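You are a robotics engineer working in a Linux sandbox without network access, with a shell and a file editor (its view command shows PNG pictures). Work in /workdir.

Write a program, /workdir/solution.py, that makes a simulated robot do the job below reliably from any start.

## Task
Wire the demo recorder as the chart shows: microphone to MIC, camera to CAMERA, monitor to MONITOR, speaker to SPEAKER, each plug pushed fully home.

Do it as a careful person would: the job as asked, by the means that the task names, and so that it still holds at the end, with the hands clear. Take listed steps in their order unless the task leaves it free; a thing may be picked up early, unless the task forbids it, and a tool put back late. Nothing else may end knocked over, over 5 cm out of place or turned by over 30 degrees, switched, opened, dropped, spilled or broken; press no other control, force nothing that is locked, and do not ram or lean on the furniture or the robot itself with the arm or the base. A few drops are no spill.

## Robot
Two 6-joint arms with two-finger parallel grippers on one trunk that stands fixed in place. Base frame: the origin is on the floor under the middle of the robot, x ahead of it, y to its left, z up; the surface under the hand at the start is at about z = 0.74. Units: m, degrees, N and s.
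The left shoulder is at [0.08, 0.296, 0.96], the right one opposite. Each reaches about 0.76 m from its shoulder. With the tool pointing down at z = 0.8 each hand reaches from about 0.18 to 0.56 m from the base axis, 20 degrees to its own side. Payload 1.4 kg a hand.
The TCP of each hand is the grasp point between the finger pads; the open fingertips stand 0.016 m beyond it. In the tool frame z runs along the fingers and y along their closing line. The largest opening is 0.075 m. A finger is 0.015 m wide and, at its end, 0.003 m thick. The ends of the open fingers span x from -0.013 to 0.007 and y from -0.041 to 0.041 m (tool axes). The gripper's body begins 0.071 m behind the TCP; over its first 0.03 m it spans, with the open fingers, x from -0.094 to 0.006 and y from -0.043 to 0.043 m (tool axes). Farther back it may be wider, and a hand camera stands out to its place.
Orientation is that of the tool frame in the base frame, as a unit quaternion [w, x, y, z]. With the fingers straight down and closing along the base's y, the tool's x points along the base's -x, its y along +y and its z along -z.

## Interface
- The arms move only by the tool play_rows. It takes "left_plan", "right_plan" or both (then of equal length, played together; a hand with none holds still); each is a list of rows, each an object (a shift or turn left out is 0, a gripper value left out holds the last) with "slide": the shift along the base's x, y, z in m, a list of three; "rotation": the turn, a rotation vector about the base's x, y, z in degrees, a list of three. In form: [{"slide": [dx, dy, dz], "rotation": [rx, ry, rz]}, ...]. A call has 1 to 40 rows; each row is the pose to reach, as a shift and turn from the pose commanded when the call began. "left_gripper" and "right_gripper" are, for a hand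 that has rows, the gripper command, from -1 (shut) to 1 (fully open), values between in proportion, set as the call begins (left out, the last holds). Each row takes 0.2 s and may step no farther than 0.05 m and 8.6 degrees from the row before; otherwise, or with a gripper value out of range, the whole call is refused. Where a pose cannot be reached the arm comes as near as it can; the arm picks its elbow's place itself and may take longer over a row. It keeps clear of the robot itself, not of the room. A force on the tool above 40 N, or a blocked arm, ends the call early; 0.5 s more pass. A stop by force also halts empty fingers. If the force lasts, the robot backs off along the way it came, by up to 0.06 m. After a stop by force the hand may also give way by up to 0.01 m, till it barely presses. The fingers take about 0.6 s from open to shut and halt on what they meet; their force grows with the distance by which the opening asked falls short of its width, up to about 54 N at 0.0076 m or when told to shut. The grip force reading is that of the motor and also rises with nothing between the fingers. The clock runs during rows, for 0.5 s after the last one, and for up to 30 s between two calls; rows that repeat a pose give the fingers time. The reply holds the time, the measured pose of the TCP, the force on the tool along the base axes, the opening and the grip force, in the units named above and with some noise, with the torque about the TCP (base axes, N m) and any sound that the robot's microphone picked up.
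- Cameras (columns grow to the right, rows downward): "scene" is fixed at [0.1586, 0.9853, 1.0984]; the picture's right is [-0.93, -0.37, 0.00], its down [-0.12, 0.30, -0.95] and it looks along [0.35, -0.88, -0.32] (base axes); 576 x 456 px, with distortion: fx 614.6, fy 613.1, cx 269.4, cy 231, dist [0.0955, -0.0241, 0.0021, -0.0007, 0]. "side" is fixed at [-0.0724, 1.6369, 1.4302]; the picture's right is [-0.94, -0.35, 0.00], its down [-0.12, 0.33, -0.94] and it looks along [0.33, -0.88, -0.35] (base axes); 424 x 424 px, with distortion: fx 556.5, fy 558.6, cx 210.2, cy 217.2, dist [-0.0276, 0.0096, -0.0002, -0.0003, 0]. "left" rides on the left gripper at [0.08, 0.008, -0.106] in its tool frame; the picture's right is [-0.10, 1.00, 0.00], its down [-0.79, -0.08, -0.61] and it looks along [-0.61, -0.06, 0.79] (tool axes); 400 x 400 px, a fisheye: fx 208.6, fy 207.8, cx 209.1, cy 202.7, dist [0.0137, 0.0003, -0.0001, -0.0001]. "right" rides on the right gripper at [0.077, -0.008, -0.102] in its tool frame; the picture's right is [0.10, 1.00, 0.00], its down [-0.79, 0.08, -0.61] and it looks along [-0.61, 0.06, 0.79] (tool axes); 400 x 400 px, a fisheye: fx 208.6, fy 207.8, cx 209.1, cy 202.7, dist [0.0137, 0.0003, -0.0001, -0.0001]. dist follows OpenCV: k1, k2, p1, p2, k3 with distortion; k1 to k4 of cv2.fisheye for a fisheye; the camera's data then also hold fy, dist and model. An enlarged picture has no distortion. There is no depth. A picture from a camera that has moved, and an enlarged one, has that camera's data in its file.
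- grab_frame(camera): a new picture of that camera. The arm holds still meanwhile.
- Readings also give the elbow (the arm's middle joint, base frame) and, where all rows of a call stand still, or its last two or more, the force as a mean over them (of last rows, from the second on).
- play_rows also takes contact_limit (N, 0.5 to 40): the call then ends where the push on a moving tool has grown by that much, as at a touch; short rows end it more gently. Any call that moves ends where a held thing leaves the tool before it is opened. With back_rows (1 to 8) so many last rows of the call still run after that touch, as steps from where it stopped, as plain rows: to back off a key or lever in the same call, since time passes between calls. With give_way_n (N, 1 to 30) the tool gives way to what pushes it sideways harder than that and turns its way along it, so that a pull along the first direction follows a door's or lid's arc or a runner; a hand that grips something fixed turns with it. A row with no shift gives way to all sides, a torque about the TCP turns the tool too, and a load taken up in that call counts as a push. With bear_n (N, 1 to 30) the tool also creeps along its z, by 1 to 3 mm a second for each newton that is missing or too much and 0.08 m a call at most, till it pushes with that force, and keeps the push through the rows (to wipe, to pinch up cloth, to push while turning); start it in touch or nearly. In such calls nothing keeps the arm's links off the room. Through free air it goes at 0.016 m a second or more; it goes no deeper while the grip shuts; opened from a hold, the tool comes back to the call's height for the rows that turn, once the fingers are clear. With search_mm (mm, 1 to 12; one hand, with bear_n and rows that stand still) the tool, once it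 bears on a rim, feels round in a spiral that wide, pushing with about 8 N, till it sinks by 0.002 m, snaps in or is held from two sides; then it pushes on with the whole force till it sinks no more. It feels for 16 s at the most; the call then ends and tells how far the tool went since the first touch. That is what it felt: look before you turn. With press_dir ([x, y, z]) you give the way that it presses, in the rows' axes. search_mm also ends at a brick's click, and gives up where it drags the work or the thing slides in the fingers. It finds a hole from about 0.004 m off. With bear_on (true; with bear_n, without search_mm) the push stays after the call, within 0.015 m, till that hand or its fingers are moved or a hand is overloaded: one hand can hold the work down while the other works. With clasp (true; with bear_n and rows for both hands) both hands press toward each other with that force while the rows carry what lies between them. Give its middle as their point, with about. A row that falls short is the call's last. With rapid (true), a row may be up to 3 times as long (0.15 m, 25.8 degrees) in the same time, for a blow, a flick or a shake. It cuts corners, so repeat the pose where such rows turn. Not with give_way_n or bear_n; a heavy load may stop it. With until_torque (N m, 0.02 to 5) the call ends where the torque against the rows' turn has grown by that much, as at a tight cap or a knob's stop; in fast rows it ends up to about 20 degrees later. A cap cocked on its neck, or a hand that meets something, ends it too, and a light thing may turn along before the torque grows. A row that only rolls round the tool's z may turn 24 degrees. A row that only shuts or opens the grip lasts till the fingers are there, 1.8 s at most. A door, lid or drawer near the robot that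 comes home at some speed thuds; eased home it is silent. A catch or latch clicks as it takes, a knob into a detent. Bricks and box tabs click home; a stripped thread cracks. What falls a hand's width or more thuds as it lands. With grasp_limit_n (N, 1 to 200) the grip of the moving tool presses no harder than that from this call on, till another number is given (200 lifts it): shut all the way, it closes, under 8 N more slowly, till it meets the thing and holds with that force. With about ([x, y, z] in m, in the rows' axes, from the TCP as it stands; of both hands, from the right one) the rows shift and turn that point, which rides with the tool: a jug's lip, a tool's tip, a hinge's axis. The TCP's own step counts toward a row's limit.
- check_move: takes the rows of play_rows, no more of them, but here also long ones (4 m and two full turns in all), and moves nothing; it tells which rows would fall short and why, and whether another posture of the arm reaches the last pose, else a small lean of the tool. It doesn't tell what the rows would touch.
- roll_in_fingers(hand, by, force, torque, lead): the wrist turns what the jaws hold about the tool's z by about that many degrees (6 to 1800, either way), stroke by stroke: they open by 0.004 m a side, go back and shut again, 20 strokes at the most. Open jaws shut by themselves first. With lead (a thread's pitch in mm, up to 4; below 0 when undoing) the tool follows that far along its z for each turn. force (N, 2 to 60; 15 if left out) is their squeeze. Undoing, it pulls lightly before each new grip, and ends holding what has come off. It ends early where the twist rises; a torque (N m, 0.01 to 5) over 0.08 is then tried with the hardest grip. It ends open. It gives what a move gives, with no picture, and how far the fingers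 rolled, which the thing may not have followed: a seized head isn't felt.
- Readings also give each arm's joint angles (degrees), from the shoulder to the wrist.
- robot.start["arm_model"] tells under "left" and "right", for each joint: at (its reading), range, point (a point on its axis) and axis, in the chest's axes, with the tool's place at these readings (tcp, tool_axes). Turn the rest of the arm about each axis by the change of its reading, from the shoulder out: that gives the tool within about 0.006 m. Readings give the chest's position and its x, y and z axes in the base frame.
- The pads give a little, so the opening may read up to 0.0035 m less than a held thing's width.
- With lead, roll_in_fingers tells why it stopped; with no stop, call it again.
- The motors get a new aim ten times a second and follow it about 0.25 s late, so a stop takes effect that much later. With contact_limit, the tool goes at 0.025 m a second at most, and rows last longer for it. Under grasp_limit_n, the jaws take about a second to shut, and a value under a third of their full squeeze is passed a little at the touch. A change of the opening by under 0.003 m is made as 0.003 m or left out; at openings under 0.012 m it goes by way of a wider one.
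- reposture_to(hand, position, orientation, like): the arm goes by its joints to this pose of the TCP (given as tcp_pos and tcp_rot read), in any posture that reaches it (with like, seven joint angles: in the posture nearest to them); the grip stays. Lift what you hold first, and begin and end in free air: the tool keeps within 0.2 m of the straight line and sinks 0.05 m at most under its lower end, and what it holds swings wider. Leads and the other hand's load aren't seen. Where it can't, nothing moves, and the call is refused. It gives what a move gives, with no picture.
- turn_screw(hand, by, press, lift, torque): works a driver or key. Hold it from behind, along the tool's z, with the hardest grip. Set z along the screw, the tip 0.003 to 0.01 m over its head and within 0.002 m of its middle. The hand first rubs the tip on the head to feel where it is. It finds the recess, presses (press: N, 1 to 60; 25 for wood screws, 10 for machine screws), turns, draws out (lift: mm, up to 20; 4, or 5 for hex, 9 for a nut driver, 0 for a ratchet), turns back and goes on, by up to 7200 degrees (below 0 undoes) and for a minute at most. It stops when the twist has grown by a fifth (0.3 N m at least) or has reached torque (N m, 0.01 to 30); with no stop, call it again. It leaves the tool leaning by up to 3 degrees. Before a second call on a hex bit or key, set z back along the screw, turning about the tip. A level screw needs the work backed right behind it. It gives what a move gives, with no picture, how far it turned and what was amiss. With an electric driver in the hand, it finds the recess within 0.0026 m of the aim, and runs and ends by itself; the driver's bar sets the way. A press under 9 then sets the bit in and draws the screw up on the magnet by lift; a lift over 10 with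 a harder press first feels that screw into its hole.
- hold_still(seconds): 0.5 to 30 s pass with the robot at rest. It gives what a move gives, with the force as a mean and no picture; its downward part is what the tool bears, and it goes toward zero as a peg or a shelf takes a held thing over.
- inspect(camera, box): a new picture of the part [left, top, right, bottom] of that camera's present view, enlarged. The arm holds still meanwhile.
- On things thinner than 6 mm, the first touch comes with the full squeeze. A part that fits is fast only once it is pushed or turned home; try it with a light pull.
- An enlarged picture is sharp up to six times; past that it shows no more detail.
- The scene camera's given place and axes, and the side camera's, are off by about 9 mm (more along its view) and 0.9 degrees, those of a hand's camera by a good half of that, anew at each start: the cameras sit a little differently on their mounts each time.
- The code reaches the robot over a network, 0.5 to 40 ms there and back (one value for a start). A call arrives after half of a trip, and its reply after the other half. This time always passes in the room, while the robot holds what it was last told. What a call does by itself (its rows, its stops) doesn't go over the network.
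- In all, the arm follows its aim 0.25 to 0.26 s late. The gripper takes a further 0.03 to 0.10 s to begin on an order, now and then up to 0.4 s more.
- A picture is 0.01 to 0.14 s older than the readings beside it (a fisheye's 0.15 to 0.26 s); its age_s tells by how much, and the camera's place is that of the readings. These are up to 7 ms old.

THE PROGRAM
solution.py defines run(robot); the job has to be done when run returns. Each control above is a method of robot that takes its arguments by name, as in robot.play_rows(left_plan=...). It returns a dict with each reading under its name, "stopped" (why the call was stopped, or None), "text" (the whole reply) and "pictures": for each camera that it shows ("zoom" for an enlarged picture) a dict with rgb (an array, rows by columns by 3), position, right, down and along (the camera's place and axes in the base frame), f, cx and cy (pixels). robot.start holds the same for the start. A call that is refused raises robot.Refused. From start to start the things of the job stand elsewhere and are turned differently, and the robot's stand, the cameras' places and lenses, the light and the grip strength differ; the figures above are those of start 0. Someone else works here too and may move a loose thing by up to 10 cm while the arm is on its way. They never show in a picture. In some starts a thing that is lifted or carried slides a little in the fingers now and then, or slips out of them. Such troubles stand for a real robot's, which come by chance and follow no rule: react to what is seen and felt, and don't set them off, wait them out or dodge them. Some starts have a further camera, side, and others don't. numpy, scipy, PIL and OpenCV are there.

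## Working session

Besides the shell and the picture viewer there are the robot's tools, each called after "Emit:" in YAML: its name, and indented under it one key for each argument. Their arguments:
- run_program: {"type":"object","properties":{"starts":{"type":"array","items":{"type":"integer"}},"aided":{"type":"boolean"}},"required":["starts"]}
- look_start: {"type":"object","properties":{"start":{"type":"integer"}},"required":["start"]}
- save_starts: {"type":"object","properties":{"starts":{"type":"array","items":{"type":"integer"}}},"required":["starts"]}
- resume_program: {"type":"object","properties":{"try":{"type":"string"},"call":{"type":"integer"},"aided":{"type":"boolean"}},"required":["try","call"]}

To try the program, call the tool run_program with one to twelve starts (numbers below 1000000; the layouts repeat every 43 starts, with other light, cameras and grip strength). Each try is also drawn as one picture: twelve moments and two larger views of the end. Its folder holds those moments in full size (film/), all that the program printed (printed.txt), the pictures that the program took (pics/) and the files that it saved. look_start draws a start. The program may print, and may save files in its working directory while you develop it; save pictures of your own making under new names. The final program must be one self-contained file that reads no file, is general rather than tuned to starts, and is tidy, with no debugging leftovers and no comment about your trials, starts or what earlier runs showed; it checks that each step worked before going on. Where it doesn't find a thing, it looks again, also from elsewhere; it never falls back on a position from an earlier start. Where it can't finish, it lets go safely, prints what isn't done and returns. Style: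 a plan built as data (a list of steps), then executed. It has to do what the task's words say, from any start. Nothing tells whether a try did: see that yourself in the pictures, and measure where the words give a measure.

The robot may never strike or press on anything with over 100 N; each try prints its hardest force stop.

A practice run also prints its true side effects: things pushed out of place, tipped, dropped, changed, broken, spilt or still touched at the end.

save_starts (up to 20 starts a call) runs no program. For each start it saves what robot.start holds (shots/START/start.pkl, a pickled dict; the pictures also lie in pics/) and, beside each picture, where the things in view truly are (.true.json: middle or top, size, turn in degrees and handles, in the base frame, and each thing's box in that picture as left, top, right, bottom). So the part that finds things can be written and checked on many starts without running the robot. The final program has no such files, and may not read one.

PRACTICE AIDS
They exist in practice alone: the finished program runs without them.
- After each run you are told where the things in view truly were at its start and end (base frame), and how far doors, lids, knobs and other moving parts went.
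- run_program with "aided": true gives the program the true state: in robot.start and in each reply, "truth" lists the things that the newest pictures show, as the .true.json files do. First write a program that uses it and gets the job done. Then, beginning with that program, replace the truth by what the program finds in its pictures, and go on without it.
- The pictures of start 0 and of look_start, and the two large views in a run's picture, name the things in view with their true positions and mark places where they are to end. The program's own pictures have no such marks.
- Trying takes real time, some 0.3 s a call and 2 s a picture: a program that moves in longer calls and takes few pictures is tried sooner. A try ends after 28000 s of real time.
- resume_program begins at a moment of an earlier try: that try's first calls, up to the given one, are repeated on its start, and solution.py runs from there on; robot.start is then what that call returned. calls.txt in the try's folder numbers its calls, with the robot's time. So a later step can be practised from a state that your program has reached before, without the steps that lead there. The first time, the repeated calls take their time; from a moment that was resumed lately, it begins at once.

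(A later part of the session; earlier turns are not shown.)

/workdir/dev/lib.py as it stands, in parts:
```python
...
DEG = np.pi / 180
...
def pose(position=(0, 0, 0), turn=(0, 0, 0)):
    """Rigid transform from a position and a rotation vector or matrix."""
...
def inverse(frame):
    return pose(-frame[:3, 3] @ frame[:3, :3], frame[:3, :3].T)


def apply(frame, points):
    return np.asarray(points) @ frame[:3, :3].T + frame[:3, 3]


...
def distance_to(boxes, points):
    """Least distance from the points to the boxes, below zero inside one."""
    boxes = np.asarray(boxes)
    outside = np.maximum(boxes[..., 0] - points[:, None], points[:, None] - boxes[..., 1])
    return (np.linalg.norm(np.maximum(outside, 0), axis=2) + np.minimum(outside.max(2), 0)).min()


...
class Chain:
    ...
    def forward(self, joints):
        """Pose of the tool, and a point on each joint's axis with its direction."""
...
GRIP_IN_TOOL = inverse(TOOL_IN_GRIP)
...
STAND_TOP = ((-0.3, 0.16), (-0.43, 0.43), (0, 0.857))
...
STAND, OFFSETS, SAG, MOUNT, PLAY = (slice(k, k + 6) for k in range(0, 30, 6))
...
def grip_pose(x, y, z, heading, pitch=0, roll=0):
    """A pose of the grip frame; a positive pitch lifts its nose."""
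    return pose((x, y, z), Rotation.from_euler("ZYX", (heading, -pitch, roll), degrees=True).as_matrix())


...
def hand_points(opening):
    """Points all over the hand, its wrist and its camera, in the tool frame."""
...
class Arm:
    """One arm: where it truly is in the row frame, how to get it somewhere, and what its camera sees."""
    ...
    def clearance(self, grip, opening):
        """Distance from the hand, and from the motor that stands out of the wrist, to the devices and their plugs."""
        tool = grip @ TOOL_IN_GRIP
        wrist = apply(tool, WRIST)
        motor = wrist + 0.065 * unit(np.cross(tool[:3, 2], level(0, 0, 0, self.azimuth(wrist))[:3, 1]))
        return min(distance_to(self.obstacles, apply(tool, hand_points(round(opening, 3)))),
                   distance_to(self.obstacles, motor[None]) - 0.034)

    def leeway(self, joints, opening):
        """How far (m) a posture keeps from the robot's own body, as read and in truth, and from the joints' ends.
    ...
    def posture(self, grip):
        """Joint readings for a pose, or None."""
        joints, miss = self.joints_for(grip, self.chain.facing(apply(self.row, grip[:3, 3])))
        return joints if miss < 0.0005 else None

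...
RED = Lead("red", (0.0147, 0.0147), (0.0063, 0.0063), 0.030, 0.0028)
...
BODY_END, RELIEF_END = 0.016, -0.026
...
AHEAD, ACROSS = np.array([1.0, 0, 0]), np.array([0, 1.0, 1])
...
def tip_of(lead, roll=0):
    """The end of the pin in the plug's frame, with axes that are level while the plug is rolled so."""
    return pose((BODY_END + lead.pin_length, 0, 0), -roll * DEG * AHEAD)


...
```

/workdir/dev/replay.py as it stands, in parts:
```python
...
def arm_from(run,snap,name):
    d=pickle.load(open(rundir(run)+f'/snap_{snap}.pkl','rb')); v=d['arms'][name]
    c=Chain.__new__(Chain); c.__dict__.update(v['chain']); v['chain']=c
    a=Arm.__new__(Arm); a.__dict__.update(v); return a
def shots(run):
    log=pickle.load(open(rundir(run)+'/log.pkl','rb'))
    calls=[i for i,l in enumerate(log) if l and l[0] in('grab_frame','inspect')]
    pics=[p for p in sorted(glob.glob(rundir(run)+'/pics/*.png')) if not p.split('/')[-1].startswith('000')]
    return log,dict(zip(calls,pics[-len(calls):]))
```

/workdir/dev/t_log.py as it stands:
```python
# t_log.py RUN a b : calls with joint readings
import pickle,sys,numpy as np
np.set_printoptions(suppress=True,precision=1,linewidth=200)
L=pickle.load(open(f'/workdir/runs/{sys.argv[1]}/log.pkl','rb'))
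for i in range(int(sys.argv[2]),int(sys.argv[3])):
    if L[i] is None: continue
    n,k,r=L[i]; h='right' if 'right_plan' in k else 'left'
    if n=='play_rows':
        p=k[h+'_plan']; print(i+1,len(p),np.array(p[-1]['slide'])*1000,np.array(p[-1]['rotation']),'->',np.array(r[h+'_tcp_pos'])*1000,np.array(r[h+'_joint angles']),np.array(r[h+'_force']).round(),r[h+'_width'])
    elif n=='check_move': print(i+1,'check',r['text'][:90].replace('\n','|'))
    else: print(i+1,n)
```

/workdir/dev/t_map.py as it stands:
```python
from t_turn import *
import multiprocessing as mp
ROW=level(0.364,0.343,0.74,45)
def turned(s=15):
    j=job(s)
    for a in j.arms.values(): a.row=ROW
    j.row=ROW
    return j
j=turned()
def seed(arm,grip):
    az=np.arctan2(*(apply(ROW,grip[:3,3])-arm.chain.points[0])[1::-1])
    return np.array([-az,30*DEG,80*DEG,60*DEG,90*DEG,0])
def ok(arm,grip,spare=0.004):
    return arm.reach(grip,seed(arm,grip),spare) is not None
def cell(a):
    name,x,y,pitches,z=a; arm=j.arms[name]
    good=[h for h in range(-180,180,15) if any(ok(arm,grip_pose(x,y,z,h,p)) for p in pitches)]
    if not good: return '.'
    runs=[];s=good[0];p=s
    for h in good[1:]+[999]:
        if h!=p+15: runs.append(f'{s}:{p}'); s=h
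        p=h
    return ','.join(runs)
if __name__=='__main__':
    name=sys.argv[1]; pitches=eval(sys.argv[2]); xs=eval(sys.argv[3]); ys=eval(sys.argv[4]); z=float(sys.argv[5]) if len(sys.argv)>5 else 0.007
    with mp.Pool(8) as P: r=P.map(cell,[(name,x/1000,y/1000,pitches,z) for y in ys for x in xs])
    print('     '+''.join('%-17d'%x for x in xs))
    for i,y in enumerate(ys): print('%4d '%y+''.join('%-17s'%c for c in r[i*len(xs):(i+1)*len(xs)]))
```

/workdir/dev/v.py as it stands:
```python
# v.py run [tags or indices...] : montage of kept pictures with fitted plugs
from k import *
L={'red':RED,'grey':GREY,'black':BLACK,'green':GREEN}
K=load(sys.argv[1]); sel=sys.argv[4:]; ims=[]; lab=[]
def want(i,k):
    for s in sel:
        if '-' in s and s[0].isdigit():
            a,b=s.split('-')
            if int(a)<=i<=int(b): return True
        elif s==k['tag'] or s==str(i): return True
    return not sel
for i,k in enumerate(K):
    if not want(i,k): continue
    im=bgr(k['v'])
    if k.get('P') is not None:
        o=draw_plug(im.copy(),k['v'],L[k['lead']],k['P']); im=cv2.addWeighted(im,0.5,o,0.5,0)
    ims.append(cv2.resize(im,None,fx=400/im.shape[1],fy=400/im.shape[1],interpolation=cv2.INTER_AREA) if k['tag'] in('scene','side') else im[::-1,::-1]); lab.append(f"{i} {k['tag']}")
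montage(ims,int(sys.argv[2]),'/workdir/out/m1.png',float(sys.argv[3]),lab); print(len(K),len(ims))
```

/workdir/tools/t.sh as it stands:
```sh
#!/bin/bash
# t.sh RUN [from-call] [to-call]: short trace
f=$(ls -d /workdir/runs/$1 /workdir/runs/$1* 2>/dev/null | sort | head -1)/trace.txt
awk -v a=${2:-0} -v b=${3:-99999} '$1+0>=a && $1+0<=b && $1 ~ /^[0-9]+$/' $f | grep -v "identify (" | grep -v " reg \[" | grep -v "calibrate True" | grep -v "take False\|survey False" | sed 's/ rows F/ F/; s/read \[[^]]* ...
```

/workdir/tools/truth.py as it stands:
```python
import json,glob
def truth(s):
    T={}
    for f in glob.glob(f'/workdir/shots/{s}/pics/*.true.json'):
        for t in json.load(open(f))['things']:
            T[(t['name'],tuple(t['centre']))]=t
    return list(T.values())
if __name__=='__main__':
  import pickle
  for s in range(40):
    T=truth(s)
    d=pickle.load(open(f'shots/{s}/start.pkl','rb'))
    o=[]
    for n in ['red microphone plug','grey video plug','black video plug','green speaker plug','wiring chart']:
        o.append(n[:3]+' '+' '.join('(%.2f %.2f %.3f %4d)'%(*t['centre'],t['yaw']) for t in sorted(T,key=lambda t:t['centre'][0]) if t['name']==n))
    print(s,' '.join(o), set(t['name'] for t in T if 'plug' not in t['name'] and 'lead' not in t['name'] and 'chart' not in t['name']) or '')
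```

```bash
cd /workdir; cat dev/t_rep.py; cat dev/t_g.py; cat dev/replay.py | head -40
```

```text
# t_rep.py RUN SNAP a b : replay locate() on the pictures of calls a..b
from replay import *
import lib
run,snap,a,b=sys.argv[1],sys.argv[2],int(sys.argv[3]),int(sys.argv[4])
arm=arm_from(run,snap,'left'); log,pics=shots(run); ims=[]
def S(T): return '(%.1f %.1f %.1f | %.1f %.1f %.1f)' % (*T[:3, 3] * 1000, *Rotation.from_matrix(T[:3, :3]).as_euler('ZYX', degrees=True))
for i in range(a,b):
    n,k,r=log[i]
    if n=='play_rows':
        before=arm.tool_read; arm.readings.update(r); arm.forget_play(before)
    if n=='grab_frame' and k['camera']=='left':
        p=picture(pics[i]); v=arm.placed(p); g=arm.grip
        f=sight_marks(v,0.007,arm.hidden(v,0.0)); ok=arm.register(v,0.007)
        print(i+1,pics[i][-12:],S(g),ok,S(arm.grip),[('%.0f/%.0f'%(s.point[1]*1e3,s.point[2]*1e3),'%.1f'%np.linalg.norm(e)) for s,e in zip(f,sighting_errors(v.frame,f))] if f else None)
        im=bgr(v).copy()
        for y,z,_,_ in MARKS: cv2.circle(im,tuple(np.int32(v.project(np.array([0,y,z]))+.5)),2,(0,255,0),-1)
        ims.append(im[::-1,::-1])
montage(ims,3,'/workdir/out/m1.png',1.0,None)
if len(sys.argv)>5:
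    held=grip_pose(0.0016,0.0002,0.0044,0,23); tip=held@tip_of(RED,-18)
    g=pose((-0.006,0.255,0.040))@inverse(tip); q=arm.joints_for(g,arm.joints)[0]
    print(S(g),(q/DEG).round(1),(arm.joints/DEG).round(1),'clear',arm.clearance(arm.grip,0.0135),arm.clearance(g,0.0135),'lee',arm.leeway(q,0.0135))
    tool=arm.grip@TOOL_IN_GRIP; print('wrist',apply(tool,WRIST)); 
    T,P,A=arm.chain.forward(arm.joints); to=tool@inverse(T); print(apply(to,P).round(3)); print((A@to[:3,:3].T).round(2))
from t_map import *
from truth import truth
L={'red':RED,'grey':GREY,'black':BLACK,'green':GREEN}
def plugs(s):
    out={}
    for t in truth(s):
        if 'plug' in t['name']:
            lead=L[t['name'].split()[0]]; h=wrap(t['yaw']+45)
            c=apply(inverse(ROW),t['centre']); P=level(*c,h)@pose((-(lead.pin_length-0.01)/2,0,0))
            out.setdefault(lead,[]).append(P)
    return {l:sorted(v,key=lambda P:P[0,3]) for l,v in out.items()}
if __name__=='__main__':
  for s in (10,15,39):
    for lead,Ps in plugs(s).items():
        print(s,lead.colour,[show(P)[:-10] for P in Ps])
        for name in ('left','right'):
            if name=='right' and lead in(RED,GREY): continue
            arm=j.arms[name]; P=Ps[0]; found=[]
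            for along in (0.012,0,-0.006,-0.014):
              for pitch in (-45,-32,-24,-17,-12,0,6,12,17,22):
                for roll in (0,12,-12):
                  sk=[k for k in (0,7,-7,14,-14,21,-21,32,-32,45,-45) if (lambda g: ok(arm,g,0.003) and arm.clearance(g,lead.body[0]+0.016)>0.004)(on_bench(grip_pose(*apply(P,(along,0,0))[:2],0,heading_of(P)+180+k,pitch,roll),lead.body[0]+0.016))]
                  if sk: found.append((abs(sk[0])+2*abs(roll)+abs(along)*500+2*max(0,pitch),along,pitch,roll,sk[0]))
            print('     ',name,[f[1:] for f in sorted(found)[:5]])
# offline: rebuild an Arm from a snapshot and the pictures of a run
from k import *
import glob, json
from PIL import Image
def rundir(run): return glob.glob(f'/workdir/runs/{run}*')[0]
def picture(path):
    d=json.load(open(path[:-4]+'.json')); d=d.get('camera',d) if isinstance(d.get('camera'),dict) else d
    d=dict(d); d['rgb']=np.array(Image.open(path).convert('RGB')); return d
def arm_from(run,snap,name):
    d=pickle.load(open(rundir(run)+f'/snap_{snap}.pkl','rb')); v=d['arms'][name]
    c=Chain.__new__(Chain); c.__dict__.update(v['chain']); v['chain']=c
    a=Arm.__new__(Arm); a.__dict__.update(v); return a
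def shots(run):
    log=pickle.load(open(rundir(run)+'/log.pkl','rb'))
    calls=[i for i,l in enumerate(log) if l and l[0] in('grab_frame','inspect')]
    pics=[p for p in sorted(glob.glob(rundir(run)+'/pics/*.png')) if not p.split('/')[-1].startswith('000')]
    return log,dict(zip(calls,pics[-len(calls):]))
```

```bash
cd /workdir; W=170 tools/t.sh 044_start39 | grep -v "fit#\|reg#" | head -48
```

```text
 0 rows ['(385.0 305.0 740.0 | 45.0 0.0 0.0)', '(370.0 325.0 740.0 | 54.0 0.0 0.0)', '(375.0 315.0 740.0 | 33.0 0.0 0.0)', '(380.0 305.0 740.0 | 66.0 0.0 0.0)']
 9 tips True [-1.4 1.9 3.9 -0.2 0.1 0.4]
 22 calibrated left row (368.5 328.8 740.0 | 46.3 0.0 0.0)
 22 plan of 11
 22 == step fetch_red
 48 spot#8 [('0.84', '-81 246 170')]
 50 spot#9 [('0.78', '-80 245 170')]
 51 plug (-81.6 244.8 7.2 | 172.1 0.5 0.2)
 65 took at (-75.6 243.9 7.2 | 140.1 24.0 12.0) w 13.5
 89 laid out (-85.4 8.2 63.5 | 68.4 24.2 0.2)
 94 spot#14 [('0.97', '-91 22 60')]
 95 plug (-91.4 21.3 7.4 | 60.4 2.6 -0.3)
 95 FETCHED fetch_red
 95 == step microphone
 97 spot#17 [('0.97', '-91 22 60')]
 98 plug (-91.5 21.3 7.3 | 60.4 2.6 0.1)
 101 use Hold(pitch=-20, pinch=0.013, short=0, roll=-18) room 16.1
 107 took at (-97.5 10.9 4.8 | 60.4 20.0 0.0) w 13.7
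 109 hold (8.4 -0.0 6.8 | -0.1 -19.9 -0.1)
 147 !! carry_out/connect/insert/measure_hold/touch/feel the panel is out of sight
 147 recover w 13.7
 170 laid out (-87.0 7.7 67.0 | 68.7 24.1 0.4)
 178 spot#31 [('0.97', '-83 19 60')]
 179 plug (-83.6 18.1 7.6 | 61.8 1.4 -0.2)
 183 use Hold(pitch=-23, pinch=0.003, short=0.01, roll=-18) room 23.0
 189 took at (-84.6 16.3 4.5 | 61.8 23.0 -0.0) w 13.7
 191 hold (1.1 0.1 3.5 | 0.4 -16.7 0.1)
 206 !! carry_out/connect/insert/measure_hold/touch/stand_off/travel no way leads there
 206 recover w 13.7
 226 laid out (-85.0 8.3 64.2 | 68.7 24.0 0.4)
 234 spot#38 [('0.96', '-87 9 60')]
 235 plug (-87.6 8.9 7.8 | 62.5 2.0 -0.2)
 239 use Hold(pitch=-23, pinch=0.003, short=0.01, roll=-18) room 22.9
 245 took at (-88.5 7.1 4.5 | 62.5 23.0 0.0) w 13.7
 247 hold (0.7 -0.1 3.3 | 0.6 -16.8 -0.0)
 263 !! carry_out/connect/insert/measure_hold/touch/stand_off/travel no way leads there
 263 recover w 13.7
 283 laid out (-86.0 7.5 66.1 | 68.4 24.1 0.4)
 291 spot#45 [('0.97', '-85 7 70')]
 292 plug (-84.9 6.8 7.7 | 68.4 2.1 0.5)
 296 use Hold(pitch=-23, pinch=0.003, short=0.01, roll=-18) room 23.1
 308 took at (-85.6 4.9 4.5 | 68.4 23.0 0.0) w 13.7
 311 hold (2.0 -0.3 3.8 | -0.1 -21.6 0.1)
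 327 !! carry_out/connect/insert/measure_hold/touch/stand_off/travel no way leads there
 327 recover w 13.7
 347 laid out (-86.8 11.0 65.1 | 68.9 23.8 0.4)
 355 spot#52 [('0.97', '-85 9 70')]
 356 plug (-84.9 9.4 7.7 | 70.0 2.2 0.4)
```

```bash
cd /workdir/dev; cat > t_so.py <<'EOF'
# t_so.py RUN SNAP CALL x y z yaw pitch(ZYX) roll_of_hold : replay stand_off
from replay import *
import lib
run,snap,call=sys.argv[1],sys.argv[2],int(sys.argv[3])
arm=arm_from(run,snap,'left'); log,pics=shots(run)
def S(T): 
    h,d,r=Rotation.from_matrix(T[:3,:3]).as_euler('ZYX',degrees=True); return '(%d %d %d|%d %d %d)'%(*np.round(T[:3,3]*1000),round(h),round(-d),round(r))
for i in range(call):
    if log[i] and log[i][0]=='play_rows': arm.readings.update(log[i][2])
Arm.confirms=lambda a,p:True
hx,hz,hp,roll=map(float,sys.argv[4:8])
held=grip_pose(hx/1e3,0,hz/1e3,0,-hp); tip=held@tip_of(RED,roll)
ends=np.outer((RELIEF_END-0.008,0,BODY_END+RED.pin_length),AHEAD)
arm.carried=apply(GRIP_IN_TOOL@held,ends)
print('at',S(arm.grip),'offsets',(arm.state[OFFSETS]/DEG).round(1))
def parts(joints):
    tool,true=(arm.chain.forward(joints+o)[0] for o in (0,arm.state[OFFSETS]))
    hand,camera=hand_points(0.014),apply(arm.camera,[(0,0,-0.02)])
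    o=[distance_to([STAND_TOP],apply(f,p))-r+s for p,r in ((hand[hand[:,0]<0.05],0),(camera,0.016)) for f,s in ((tool,0),(true,0.005))]
    o.append(distance_to([STAND_TOP],apply(true,arm.carried)*(1,1,0))-0.01)
    return (np.array(o)*1e3).round()
for x in (-0.026,-0.017,-0.006,0):
  for pitch in (0,-6,-12,-20,-30):
    g=grip_pose(x,0.255,0.05,0,pitch)@inverse(tip); q=arm.posture(g)
    print(x,pitch,S(g),'clear %.0f'%(1e3*arm.clearance(g,0.0137)),None if q is None else ('lee %.0f'%(1e3*arm.leeway(q,0.0137)),parts(q),(q/DEG).round()))
g=grip_pose(-0.017,0.255,0.05,0,0)@inverse(tip)
for y in np.arange(0.08,0.27,0.02):
    o=[]
    for z in (0.05,0.08,0.11):
      for dx in (0,0.01,0.03):
        gg=pose((dx,y-0.255,z-0.05))@g; q=arm.posture(gg); o.append('%3.0f/%3.0f'%(1e3*arm.clearance(gg,0.0137),1e3*arm.leeway(q,0.0137)) if q is not None else '  -')
    print('%.2f'%y,*o)
EOF
OMP_NUM_THREADS=1 python3 t_so.py 044_start10 microphone 135 -0.1 3.7 -23.2 -18
```

```text
at (-99 56 61|0 -43 0) offsets [ 0.   0.3 -0.1  2.6 -0.2  1.6]
-0.026 0 (-73 254 47|-8 -22 -19) clear 31 ('lee 8', array([24., 24., 23., 33.,  8.]), array([-82.,   7., 143.,  30.,  72., -37.]))
-0.026 -6 (-73 254 52|-8 -28 -20) clear 28 ('lee 8', array([32., 29., 39., 49.,  8.]), array([-79.,  11., 138.,  36.,  75., -34.]))
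-0.026 -12 (-73 254 57|-8 -34 -21) clear 25 ('lee 9', array([37., 33., 54., 64.,  9.]), array([-77.,  14., 133.,  41.,  78., -31.]))
-0.026 -20 (-72 254 63|-9 -42 -23) clear 21 ('lee 11', array([41., 35., 74., 84., 11.]), array([-74.,  20., 127.,  48.,  81., -27.]))
-0.026 -30 (-69 254 71|-11 -52 -26) clear 5 ('lee 14', array([ 43.,  37.,  97., 107.,  14.]), array([-72.,  28., 118.,  58.,  84., -23.]))
-0.017 0 (-64 254 47|-8 -22 -19) clear 26 ('lee 15', array([30., 29., 23., 33., 15.]), array([-80.,   9., 142.,  30.,  71., -36.]))
-0.017 -6 (-64 254 52|-8 -28 -20) clear 24 ('lee 15', array([37., 36., 40., 49., 15.]), array([-78.,  12., 137.,  36.,  75., -33.]))
-0.017 -12 (-64 254 57|-8 -34 -21) clear 21 ('lee 15', array([44., 40., 56., 65., 15.]), array([-76.,  16., 132.,  41.,  77., -30.]))
-0.017 -20 (-63 254 63|-9 -42 -23) clear 14 ('lee 17', array([47., 42., 77., 86., 17.]), array([-73.,  22., 125.,  49.,  80., -27.]))
-0.017 -30 (-60 254 71|-11 -52 -26) clear -4 ('lee 21', array([ 49.,  44., 100., 109.,  21.]), array([-71.,  29., 116.,  59.,  84., -22.]))
-0.006 0 (-53 254 47|-8 -22 -19) clear 18 ('lee 22', array([37., 36., 25., 33., 22.]), array([-79.,  10., 140.,  30.,  71., -34.]))
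-0.006 -6 (-53 254 52|-8 -28 -20) clear 16 ('lee 22', array([44., 43., 43., 50., 22.]), array([-77.,  14., 134.,  36.,  74., -32.]))
-0.006 -12 (-53 254 57|-8 -34 -21) clear 15 ('lee 23', array([52., 48., 59., 67., 23.]), array([-75.,  17., 129.,  42.,  77., -29.]))
-0.006 -20 (-52 254 63|-9 -42 -23) clear 3 ('lee 25', array([55., 49., 80., 89., 25.]), array([-72.,  23., 122.,  50.,  80., -26.]))
-0.006 -30 (-49 254 71|-11 -52 -26) clear -12 ('lee 29', array([ 57.,  52., 104., 113.,  29.]), array([-70.,  31., 113.,  60.,  83., -22.]))
0 0 (-47 254 47|-8 -22 -19) clear 14 ('lee 27', array([41., 40., 27., 34., 27.]), array([-78.,  11., 138.,  30.,  71., -33.]))
0 -6 (-47 254 52|-8 -28 -20) clear 13 ('lee 27', array([48., 48., 44., 52., 27.]), array([-76.,  14., 133.,  36.,  74., -31.]))
0 -12 (-47 254 57|-8 -34 -21) clear 12 ('lee 27', array([56., 52., 61., 69., 27.]), array([-74.,  18., 128.,  42.,  77., -28.]))
0 -20 (-46 254 63|-9 -42 -23) clear -3 ('lee 29', array([59., 54., 82., 90., 29.]), array([-72.,  24., 121.,  50.,  80., -25.]))
0 -30 (-43 254 71|-11 -52 -26) clear -12 ('lee 33', array([ 61.,  56., 106., 115.,  33.]), array([-70.,  32., 111.,  60.,  83., -21.]))
0.08  26/ 19  19/ 19   5/ 19  32/  8  23/ 16   5/ 33  32/  6  23/ 14   5/ 31
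0.10  26/  8  19/ 17   2/ 19  32/ -3  22/  6   2/ 25  32/ -5  22/  4   2/ 23
0.12  26/  2  19/ 11   2/ 19  32/ -9  22/  1   2/ 21  32/-11  22/ -2   2/ 18
0.14  26/  1  19/  6   2/ 19  30/ -9  22/  0   2/ 20  32/-12  22/ -2   2/ 18
0.16  20/ -1  10/  6  -8/ 20  20/ -4  10/  5  -8/ 21  28/ -6  20/  3   2/ 21
0.18  21/-10  10/ -8 -10/  6  21/-10  10/ -8 -10/  6  27/-10  19/ -7   2/  7
0.20  23/-10  13/-10  -8/ -3  23/-10  13/-10  -8/ -3  29/-10  20/-10   4/ -3
0.22  26/-10  19/ -3   5/ 11  35/-10  25/ -3   7/ 11  37/-10  29/ -3  15/ 11
0.24  26/  4  19/ 11   5/ 25  46/  4  38/ 11  18/ 25  48/  4  38/ 11  18/ 25
0.26  27/ 18  19/ 25   5/ 34  46/ 18  38/ 25  18/ 39  48/ 18  38/ 25  18/ 39
```

```bash
cd /workdir/dev; cat >> t_so.py <<'EOF'
print('best over x of min(clear,lee); columns: headings; x of grip')
for z,pitch in ((0.05,-23),(0.05,-35),(0.08,-23),(0.08,-35),(0.1,-40)):
  print('z',z,'pitch',pitch)
  for y in np.arange(0.12,0.27,0.02):
    o=[]
    for h in (-60,-30,0,20,40,60,80):
        best=(-99,0)
        for x in np.arange(-0.09,-0.02,0.01):
            gg=grip_pose(x,y,z,h,pitch); q=arm.posture(gg)
            if q is not None: best=max(best,(min(1e3*arm.clearance(gg,0.0137),1e3*arm.leeway(q,0.0137)),x*1e3))
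        o.append('%3.0f@%3.0f'%best)
    print('%.2f'%y,*o)
EOF
OMP_NUM_THREADS=1 python3 t_so.py 044_start10 microphone 135 -0.1 3.7 -23.2 -18 | tail -46
```

```text
best over x of min(clear,lee); columns: headings; x of grip
z 0.05 pitch -23
0.12  23@-60  21@-60  18@-50  23@-60  21@-60  22@-60  20@-40
0.14  16@-50   9@-50  15@-50  12@-50  11@-50  18@-50  18@-40
0.16  10@-40   1@-50  10@-50   6@-50   6@-50  14@-40  11@-30
0.18  11@-40  -4@-40   2@-40   4@-50   5@-40   6@-30  11@-30
0.20   3@-40   2@-40  -2@-30  -3@-40   4@-40   5@-40   5@-40
0.22   9@-40   2@-50   0@-50  -3@-40  -1@-40   4@-40   9@-40
0.24  13@-50   8@-50   7@-50   8@-50   5@-50   6@-50  11@-40
0.26  17@-60  15@-60  17@-60  15@-60  19@-50  20@-50  25@-50
z 0.05 pitch -35
0.12  22@-60  17@-70  20@-70  16@-70  16@-70  14@-60  10@-40
0.14  16@-50  10@-50  12@-60   9@-70   7@-60  13@-50   7@-30
0.16   8@-40  -5@-60   3@-60   3@-60   5@-60   3@-60   6@-50
0.18   8@-40 -10@-50  -4@-50  -2@-60  -7@-70  -6@-50   2@-40
0.20   8@-50  -3@-50  -8@-40 -10@-70 -10@-70   4@-60   4@-40
0.22   6@-50   4@-50 -10@-80 -10@-70 -10@-60  -3@-50  14@-40
0.24   8@-50   0@-80  -6@-80  -6@-70  -1@-60   8@-40  16@-40
0.26   6@-60   5@-80   2@-80   9@-70  13@-60  16@-50  25@-50
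z 0.08 pitch -23
0.12  31@-50  23@-50  14@-50  28@-60  31@-70  32@-60  32@-50
0.14  24@-40   9@-50   8@-40  19@-60  22@-70  24@-60  28@-40
0.16  16@-30   2@-50   8@-40  10@-50  16@-60  22@-50  23@-30
0.18  11@-40  -4@-40   3@-40   5@-50  10@-50  20@-40  18@-40
0.20  12@-40   2@-40  -2@-30  -2@-40   7@-40   8@-40  10@-40
0.22  16@-50  13@-50   1@-40   1@-40  -1@-40   6@-40  10@-40
0.24  17@-60  20@-60  10@-50   8@-50   5@-40   8@-40  13@-40
0.26  26@-60  25@-70  22@-60  17@-50  19@-50  20@-50  25@-50
z 0.08 pitch -35
0.12  32@-50  24@-60  19@-70  27@-80  27@-80  23@-60  25@-40
0.14  25@-40  10@-60  13@-60  16@-70  17@-70  21@-60  20@-40
0.16  19@-30  -4@-60   4@-60   5@-70  10@-70  10@-60  11@-50
0.18  10@-40 -10@-50  -4@-50  -2@-60  -2@-70   4@-60  10@-50
0.20   9@-50  -3@-50  -7@-40 -10@-70 -10@-70   4@-60   5@-50
0.22  13@-50   7@-60 -10@-80 -10@-70 -10@-60  -2@-50  14@-40
0.24  14@-60   6@-80  -6@-80  -6@-70  -1@-60  14@-40  21@-30
0.26  15@-70  14@-90   2@-80   9@-70  20@-50  26@-40  29@-40
z 0.1 pitch -40
0.12  40@-40  25@-60  19@-80  25@-80  31@-90  30@-70  29@-50
0.14  28@-30  11@-60  12@-70  13@-80  22@-80  18@-70  14@-50
0.16  17@-30  -3@-60   4@-60   6@-70   8@-80   7@-70  10@-60
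0.18  10@-40 -10@-60  -3@-50  -5@-60  -5@-80   2@-70  12@-50
0.20  13@-50  -7@-60 -10@-50 -10@-90 -10@-70   1@-60  12@-50
0.22  15@-60   6@-60 -10@-90 -10@-90 -10@-70   3@-40  20@-30
0.24  20@-60   2@-80 -10@-90 -10@-80   5@-50  22@-30  30@-30
0.26  18@-80   2@-90  -3@-90   7@-70  20@-50  34@-30  34@-30
```

```bash
cd /workdir; sed -n '/^ 109 /,/^ 148 /p' runs/044_start39/trace.txt | cut -c1-170; sed -n '/^ 191 /,/^ 192 /p' runs/044_start39/trace.txt | cut -c1-170; cd dev;  OMP_NUM_THREADS=1 python3 t_log.py 044_start39 109 148 | grep -v check | cut -c1-170
```

```text
 109   fit#21 see_hold (-87.9 54.9 59.8 | 0.2 21.8 0.0) q 0.85 rel (-2.8 -0.0 0.9 | -0.1 0.1 -0.1)
 109  hold (8.4 -0.0 6.8 | -0.1 -19.9 -0.1)
 139   reg#22 touch False [0. 0. 0. 0. 0. 0.]
 139   reg#23 touch False [0. 0. 0. 0. 0. 0.]
 143   reg#24 touch False [0. 0. 0. 0. 0. 0.]
 143   reg#25 touch False [0. 0. 0. 0. 0. 0.]
 145   reg#26 grip_under_load False [0. 0. 0. 0. 0. 0.]
 146   reg#27 grip_under_load False [0. 0. 0. 0. 0. 0.]
 147   reg#28 grip_under_load False [0. 0. 0. 0. 0. 0.]
 147 !! carry_out/connect/insert/measure_hold/touch/feel the panel is out of sight
 147  recover w 13.7
 170  laid out (-87.0 7.7 67.0 | 68.7 24.1 0.4)
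 178   spot#31 [('0.97', '-83 19 60')]
 179   fit#32 identify (-83.6 18.1 7.6 | 61.8 1.4 -0.2) q 0.94 rel (-1.0 0.0 0.3 | 1.8 1.4 -0.2)
 179   fit#33 identify (-83.5 18.0 7.7 | -118.5 -0.7 0.1) q 0.79 rel (1.0 0.0 0.4 | 1.5 -0.7 0.1)
 179  plug (-83.6 18.1 7.6 | 61.8 1.4 -0.2)
 183  use Hold(pitch=-23, pinch=0.003, short=0.01, roll=-18) room 23.0
 186   fit#34 take (-83.9 19.1 7.2 | 59.2 0.6 -0.0) q 0.94 rel (0.8 0.7 -0.1 | -2.6 0.6 -0.0)
 189  took at (-84.6 16.3 4.5 | 61.8 23.0 -0.0) w 13.7
 191   fit#35 see_hold (-96.7 53.5 60.7 | 0.4 27.1 0.6) q 0.85 rel (-0.6 0.1 -0.0 | 0.4 6.3 0.2)
 191  hold (1.1 0.1 3.5 | 0.4 -16.7 0.1)
 206 !! carry_out/connect/insert/measure_hold/touch/stand_off/travel no way leads there
 206  recover w 13.7
 226  laid out (-85.0 8.3 64.2 | 68.7 24.0 0.4)
 234   spot#38 [('0.96', '-87 9 60')]
 235   fit#39 identify (-87.6 8.9 7.8 | 62.5 2.0 -0.2) q 0.93 rel (-0.3 0.2 0.5 | 2.5 2.0 -0.2)
 235   fit#40 identify (-87.5 8.9 7.7 | -117.9 -1.2 0.2) q 0.82 rel (0.2 -0.1 0.4 | 2.1 -1.2 0.2)
 235  plug (-87.6 8.9 7.8 | 62.5 2.0 -0.2)
 239  use Hold(pitch=-23, pinch=0.003, short=0.01, roll=-18) room 22.9
 242   fit#41 take (-87.9 10.3 7.2 | 59.6 0.6 0.0) q 0.95 rel (1.1 0.9 -0.1 | -2.9 0.6 0.0)
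 245  took at (-88.5 7.1 4.5 | 62.5 23.0 0.0) w 13.7
 247   fit#42 see_hold (-96.6 55.3 60.1 | 0.7 26.7 0.5) q 0.87 rel (-1.0 -0.1 -0.1 | 0.5 6.2 0.2)
 247  hold (0.7 -0.1 3.3 | 0.6 -16.8 -0.0)
 263 !! carry_out/connect/insert/measure_hold/touch/stand_off/travel no way leads there
 263  recover w 13.7
 283  laid out (-86.0 7.5 66.1 | 68.4 24.1 0.4)
 291   spot#45 [('0.97', '-85 7 70')]
 292   fit#46 identify (-84.9 6.8 7.7 | 68.4 2.1 0.5) q 0.93 rel (-0.3 0.2 0.4 | -1.6 2.1 0.5)
 292   fit#47 identify (-84.8 6.8 7.9 | -111.6 1.0 -0.1) q 0.86 rel (0.3 -0.1 0.6 | -1.6 1.0 -0.1)
 292  plug (-84.9 6.8 7.7 | 68.4 2.1 0.5)
 296  use Hold(pitch=-23, pinch=0.003, short=0.01, roll=-18) room 23.1
 303   fit#48 take (-85.1 8.2 7.2 | 65.4 0.5 0.0) q 0.94 rel (1.2 0.7 -0.1 | -3.0 0.5 0.0)
 308  took at (-85.6 4.9 4.5 | 68.4 23.0 0.0) w 13.7
 311   fit#49 see_hold (-93.7 53.4 61.6 | -0.3 22.0 -0.1) q 0.82 rel (0.3 -0.3 -0.2 | -0.1 1.4 0.0)
 311  hold (2.0 -0.3 3.8 | -0.1 -21.6 0.1)
 327 !! carry_out/connect/insert/measure_hold/touch/stand_off/travel no way leads there
 327  recover w 13.7
 347  laid out (-86.8 11.0 65.1 | 68.9 23.8 0.4)
 355   spot#52 [('0.97', '-85 9 70')]
 356   fit#53 identify (-84.9 9.4 7.7 | 70.0 2.2 0.4) q 0.95 rel (-0.1 0.2 0.4 | 0.0 2.2 0.4)
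 356   fit#54 identify (-84.8 9.4 7.8 | -110.0 1.3 0.0) q 0.86 rel (0.1 -0.0 0.5 | 0.0 1.3 0.0)
 356  plug (-84.9 9.4 7.7 | 70.0 2.2 0.4)
 359  use Hold(pitch=-20, pinch=0.013, short=0, roll=-18) room 15.9
 366   fit#55 take (-84.8 11.1 7.2 | 68.1 0.9 0.1) q 0.95 rel (1.6 0.4 -0.1 | -2.0 0.9 0.1)
 371  took at (-89.0 -1.9 4.8 | 63.0 20.0 0.0) w 13.7
 374   fit#56 see_hold (-84.6 55.3 56.6 | 0.4 21.1 0.3) q 0.63 rel (0.2 -0.3 -0.5 | 0.5 -0.6 0.0)
 374   fit#57 see_hold (-84.1 55.4 56.8 | -0.0 29.8 0.2) q 0.83 rel (-0.1 -0.1 2.1 | 0.1 -1.9 0.1)
 374  hold (11.9 -0.1 6.8 | 0.1 -11.9 0.1)
 397 !! carry_out/connect/insert/measure_hold/touch/stand_off/travel no way leads there
 397  recover w 13.7
 417  laid out (-86.8 7.8 65.4 | 68.5 24.2 0.2)
 421 GIVING UP
Traceback (most recent call last):
  File "solution.py", line 1712, in carry_out
    if (self.connect if plugging else self.fetch)(arm, step):
       ~~~~~~~~~~~~~~~~~~~~~~~~~~~~~~~~~~~~~~~~~~^^^^^^^^^^^
  File "solution.py", line 1790, in g
    r = f(*a, **k)
  File "solution.py", line 1696, in connect
    self.insert(arm, step, hold, held)
    ~~~~~~~~~~~^^^^^^^^^^^^^^^^^^^^^^^
  File "solution.py", line 1790, in g
    r = f(*a, **k)
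  File "solution.py", line 1578, in insert
    held = self.measure_hold(arm, step, hold, held)
  File "solution.py", line 1790, in g
    r = f(*a, **k)
  File "solution.py", line 1510, in measure_hold
    seen = self.touch(arm, lead, held @ tip_of(lead, hold.roll), above)[:3, 3]
           ~~~~~~~~~~^^^^^^^^^^^^^^^^^^^^^^^^^^^^^^^^^^^^^^^^^^^^^^^^^^
  File "solution.py", line 1790, in g
    r = f(*a, **k)
  File "solution.py", line 1493, in touch
    self.stand_off(arm, tip, place - distance * AHEAD)
    ~~~~~~~~~~~~~~^^^^^^^^^^^^^^^^^^^^^^^^^^^^^^^^^^^^
  File "solution.py", line 1790, in g
    r = f(*a, **k)
  File "solution.py", line 1488, in stand_off
    arm.travel(goal)
    ~~~~~~~~~~^^^^^^
  File "solution.py", line 1790, in g
    r = f(*a, **k)
  File "solution.py", line 802, in travel
    raise Trouble("no way leads there")
<run_path>.Trouble: no way leads there

During handling of the above exception, another exception occurred:

Traceback (most recent call last):
  File "solution.py", line 1869, in run
    try: _run(robot)
         ~~~~^^^^^^^
  File "solution.py", line 1749, in run
    job.carry_out(step)
    ~~~~~~~~~~~~~^^^^^^
  File "solution.py", line 1790, in g
    r = f(*a, **k)
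  File "solution.py", line 1717, in carry_out
    self.recover(arm, step)
    ~~~~~~~~~~~~^^^^^^^^^^^
  File "solution.py", line 1879, in _rec
    if _R['nrec'] >= globals().get('GIVE_UP', 999): say('GIVING UP'); raise GiveUp()
                                                                      ^^^^^^^^^^^^^^
<run_path>.GiveUp
 421 real 579 s cpu 78 s
 191   fit#35 see_hold (-96.7 53.5 60.7 | 0.4 27.1 0.6) q 0.85 rel (-0.6 0.1 -0.0 | 0.4 6.3 0.2)
 191  hold (1.1 0.1 3.5 | 0.4 -16.7 0.1)
 206 !! carry_out/connect/insert/measure_hold/touch/stand_off/travel no way leads there
 206  recover w 13.7
 226  laid out (-85.0 8.3 64.2 | 68.7 24.0 0.4)
 234   spot#38 [('0.96', '-87 9 60')]
 235   fit#39 identify (-87.6 8.9 7.8 | 62.5 2.0 -0.2) q 0.93 rel (-0.3 0.2 0.5 | 2.5 2.0 -0.2)
 235   fit#40 identify (-87.5 8.9 7.7 | -117.9 -1.2 0.2) q 0.82 rel (0.2 -0.1 0.4 | 2.1 -1.2 0.2)
 235  plug (-87.6 8.9 7.8 | 62.5 2.0 -0.2)
 239  use Hold(pitch=-23, pinch=0.003, short=0.01, roll=-18) room 22.9
 242   fit#41 take (-87.9 10.3 7.2 | 59.6 0.6 0.0) q 0.95 rel (1.1 0.9 -0.1 | -2.9 0.6 0.0)
 245  took at (-88.5 7.1 4.5 | 62.5 23.0 0.0) w 13.7
 247   fit#42 see_hold (-96.6 55.3 60.1 | 0.7 26.7 0.5) q 0.87 rel (-1.0 -0.1 -0.1 | 0.5 6.2 0.2)
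 247  hold (0.7 -0.1 3.3 | 0.6 -16.8 -0.0)
 263 !! carry_out/connect/insert/measure_hold/touch/stand_off/travel no way leads there
 263  recover w 13.7
 283  laid out (-86.0 7.5 66.1 | 68.4 24.1 0.4)
 291   spot#45 [('0.97', '-85 7 70')]
 292   fit#46 identify (-84.9 6.8 7.7 | 68.4 2.1 0.5) q 0.93 rel (-0.3 0.2 0.4 | -1.6 2.1 0.5)
 292   fit#47 identify (-84.8 6.8 7.9 | -111.6 1.0 -0.1) q 0.86 rel (0.3 -0.1 0.6 | -1.6 1.0 -0.1)
 292  plug (-84.9 6.8 7.7 | 68.4 2.1 0.5)
 296  use Hold(pitch=-23, pinch=0.003, short=0.01, roll=-18) room 23.1
 303   fit#48 take (-85.1 8.2 7.2 | 65.4 0.5 0.0) q 0.94 rel (1.2 0.7 -0.1 | -3.0 0.5 0.0)
 308  took at (-85.6 4.9 4.5 | 68.4 23.0 0.0) w 13.7
 311   fit#49 see_hold (-93.7 53.4 61.6 | -0.3 22.0 -0.1) q 0.82 rel (0.3 -0.3 -0.2 | -0.1 1.4 0.0)
 311  hold (2.0 -0.3 3.8 | -0.1 -21.6 0.1)
 327 !! carry_out/connect/insert/measure_hold/touch/stand_off/travel no way leads there
 327  recover w 13.7
 347  laid out (-86.8 11.0 65.1 | 68.9 23.8 0.4)
 355   spot#52 [('0.97', '-85 9 70')]
 356   fit#53 identify (-84.9 9.4 7.7 | 70.0 2.2 0.4) q 0.95 rel (-0.1 0.2 0.4 | 0.0 2.2 0.4)
 356   fit#54 identify (-84.8 9.4 7.8 | -110.0 1.3 0.0) q 0.86 rel (0.1 -0.0 0.5 | 0.0 1.3 0.0)
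 356  plug (-84.9 9.4 7.7 | 70.0 2.2 0.4)
 359  use Hold(pitch=-20, pinch=0.013, short=0, roll=-18) room 15.9
 366   fit#55 take (-84.8 11.1 7.2 | 68.1 0.9 0.1) q 0.95 rel (1.6 0.4 -0.1 | -2.0 0.9 0.1)
 371  took at (-89.0 -1.9 4.8 | 63.0 20.0 0.0) w 13.7
 374   fit#56 see_hold (-84.6 55.3 56.6 | 0.4 21.1 0.3) q 0.63 rel (0.2 -0.3 -0.5 | 0.5 -0.6 0.0)
 374   fit#57 see_hold (-84.1 55.4 56.8 | -0.0 29.8 0.2) q 0.83 rel (-0.1 -0.1 2.1 | 0.1 -1.9 0.1)
 374  hold (11.9 -0.1 6.8 | 0.1 -11.9 0.1)
 397 !! carry_out/connect/insert/measure_hold/touch/stand_off/travel no way leads there
 397  recover w 13.7
 417  laid out (-86.8 7.8 65.4 | 68.5 24.2 0.2)
 421 GIVING UP
Traceback (most recent call last):
  File "solution.py", line 1712, in carry_out
    if (self.connect if plugging else self.fetch)(arm, step):
       ~~~~~~~~~~~~~~~~~~~~~~~~~~~~~~~~~~~~~~~~~~^^^^^^^^^^^
  File "solution.py", line 1790, in g
    r = f(*a, **k)
  File "solution.py", line 1696, in connect
    self.insert(arm, step, hold, held)
    ~~~~~~~~~~~^^^^^^^^^^^^^^^^^^^^^^^
  File "solution.py", line 1790, in g
    r = f(*a, **k)
  File "solution.py", line 1578, in insert
    held = self.measure_hold(arm, step, hold, held)
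  File "solution.py", line 1790, in g
    r = f(*a, **k)
  File "solution.py", line 1510, in measure_hold
    seen = self.touch(arm, lead, held @ tip_of(lead, hold.roll), above)[:3, 3]
           ~~~~~~~~~~^^^^^^^^^^^^^^^^^^^^^^^^^^^^^^^^^^^^^^^^^^^^^^^^^^
  File "solution.py", line 1790, in g
    r = f(*a, **k)
  File "solution.py", line 1493, in touch
    self.stand_off(arm, tip, place - distance * AHEAD)
    ~~~~~~~~~~~~~~^^^^^^^^^^^^^^^^^^^^^^^^^^^^^^^^^^^^
  File "solution.py", line 1790, in g
    r = f(*a, **k)
  File "solution.py", line 1488, in stand_off
    arm.travel(goal)
    ~~~~~~~~~~^^^^^^
  File "solution.py", line 1790, in g
    r = f(*a, **k)
  File "solution.py", line 802, in travel
    raise Trouble("no way leads there")
<run_path>.Trouble: no way leads there

During handling of the above exception, another exception occurred:

Traceback (most recent call last):
  File "solution.py", line 1869, in run
    try: _run(robot)
         ~~~~^^^^^^^
  File "solution.py", line 1749, in run
    job.carry_out(step)
    ~~~~~~~~~~~~~^^^^^^
  File "solution.py", line 1790, in g
    r = f(*a, **k)
  File "solution.py", line 1717, in carry_out
    self.recover(arm, step)
    ~~~~~~~~~~~~^^^^^^^^^^^
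  File "solution.py", line 1879, in _rec
    if _R['nrec'] >= globals().get('GIVE_UP', 999): say('GIVING UP'); raise GiveUp()
                                                                      ^^^^^^^^^^^^^^
<run_path>.GiveUp
 421 real 579 s cpu 78 s
135 31 [-143.3  155.    -9.9] [  2.6 -25.4   2.6] -> [106.9 477.  800.1] [-83.6   4.2   0.  146.   29.   72.  -36. ] [ 0. -0.  2.] 0.0137
138 6 [12.7 15.8  3.6] [ 0.9 -0.3  0.6] -> [115.8 483.6 800. ] [-81.7   5.6   0.  144.4  28.5  71.8 -33.6] [-2. -3.  1.] 0.0137
139 grab_frame
142 6 [ 7.1  6.8 -0.2] [-0.  -0.1 -0.1] -> [122.7 489.5 799.9] [-80.2   7.    0.  142.9  28.3  71.8 -32.1] [-2. -4.  1.] 0.0137
143 grab_frame
144 9 [20.3 32.8  4.3] [ 5.6 -3.5 -0.6] -> [130.2 495.  798.6] [-78.9   8.8   0.  141.2  28.   71.6 -30.4] [-6. -7.  1.] 0.0137
145 grab_frame
146 grab_frame
147 grab_frame
148 grab_frame
```

```bash
cd /workdir; python3 dev/v.py 044_start39 3 1.0 22 24 26 21 35 49
```

```text
60 6
```

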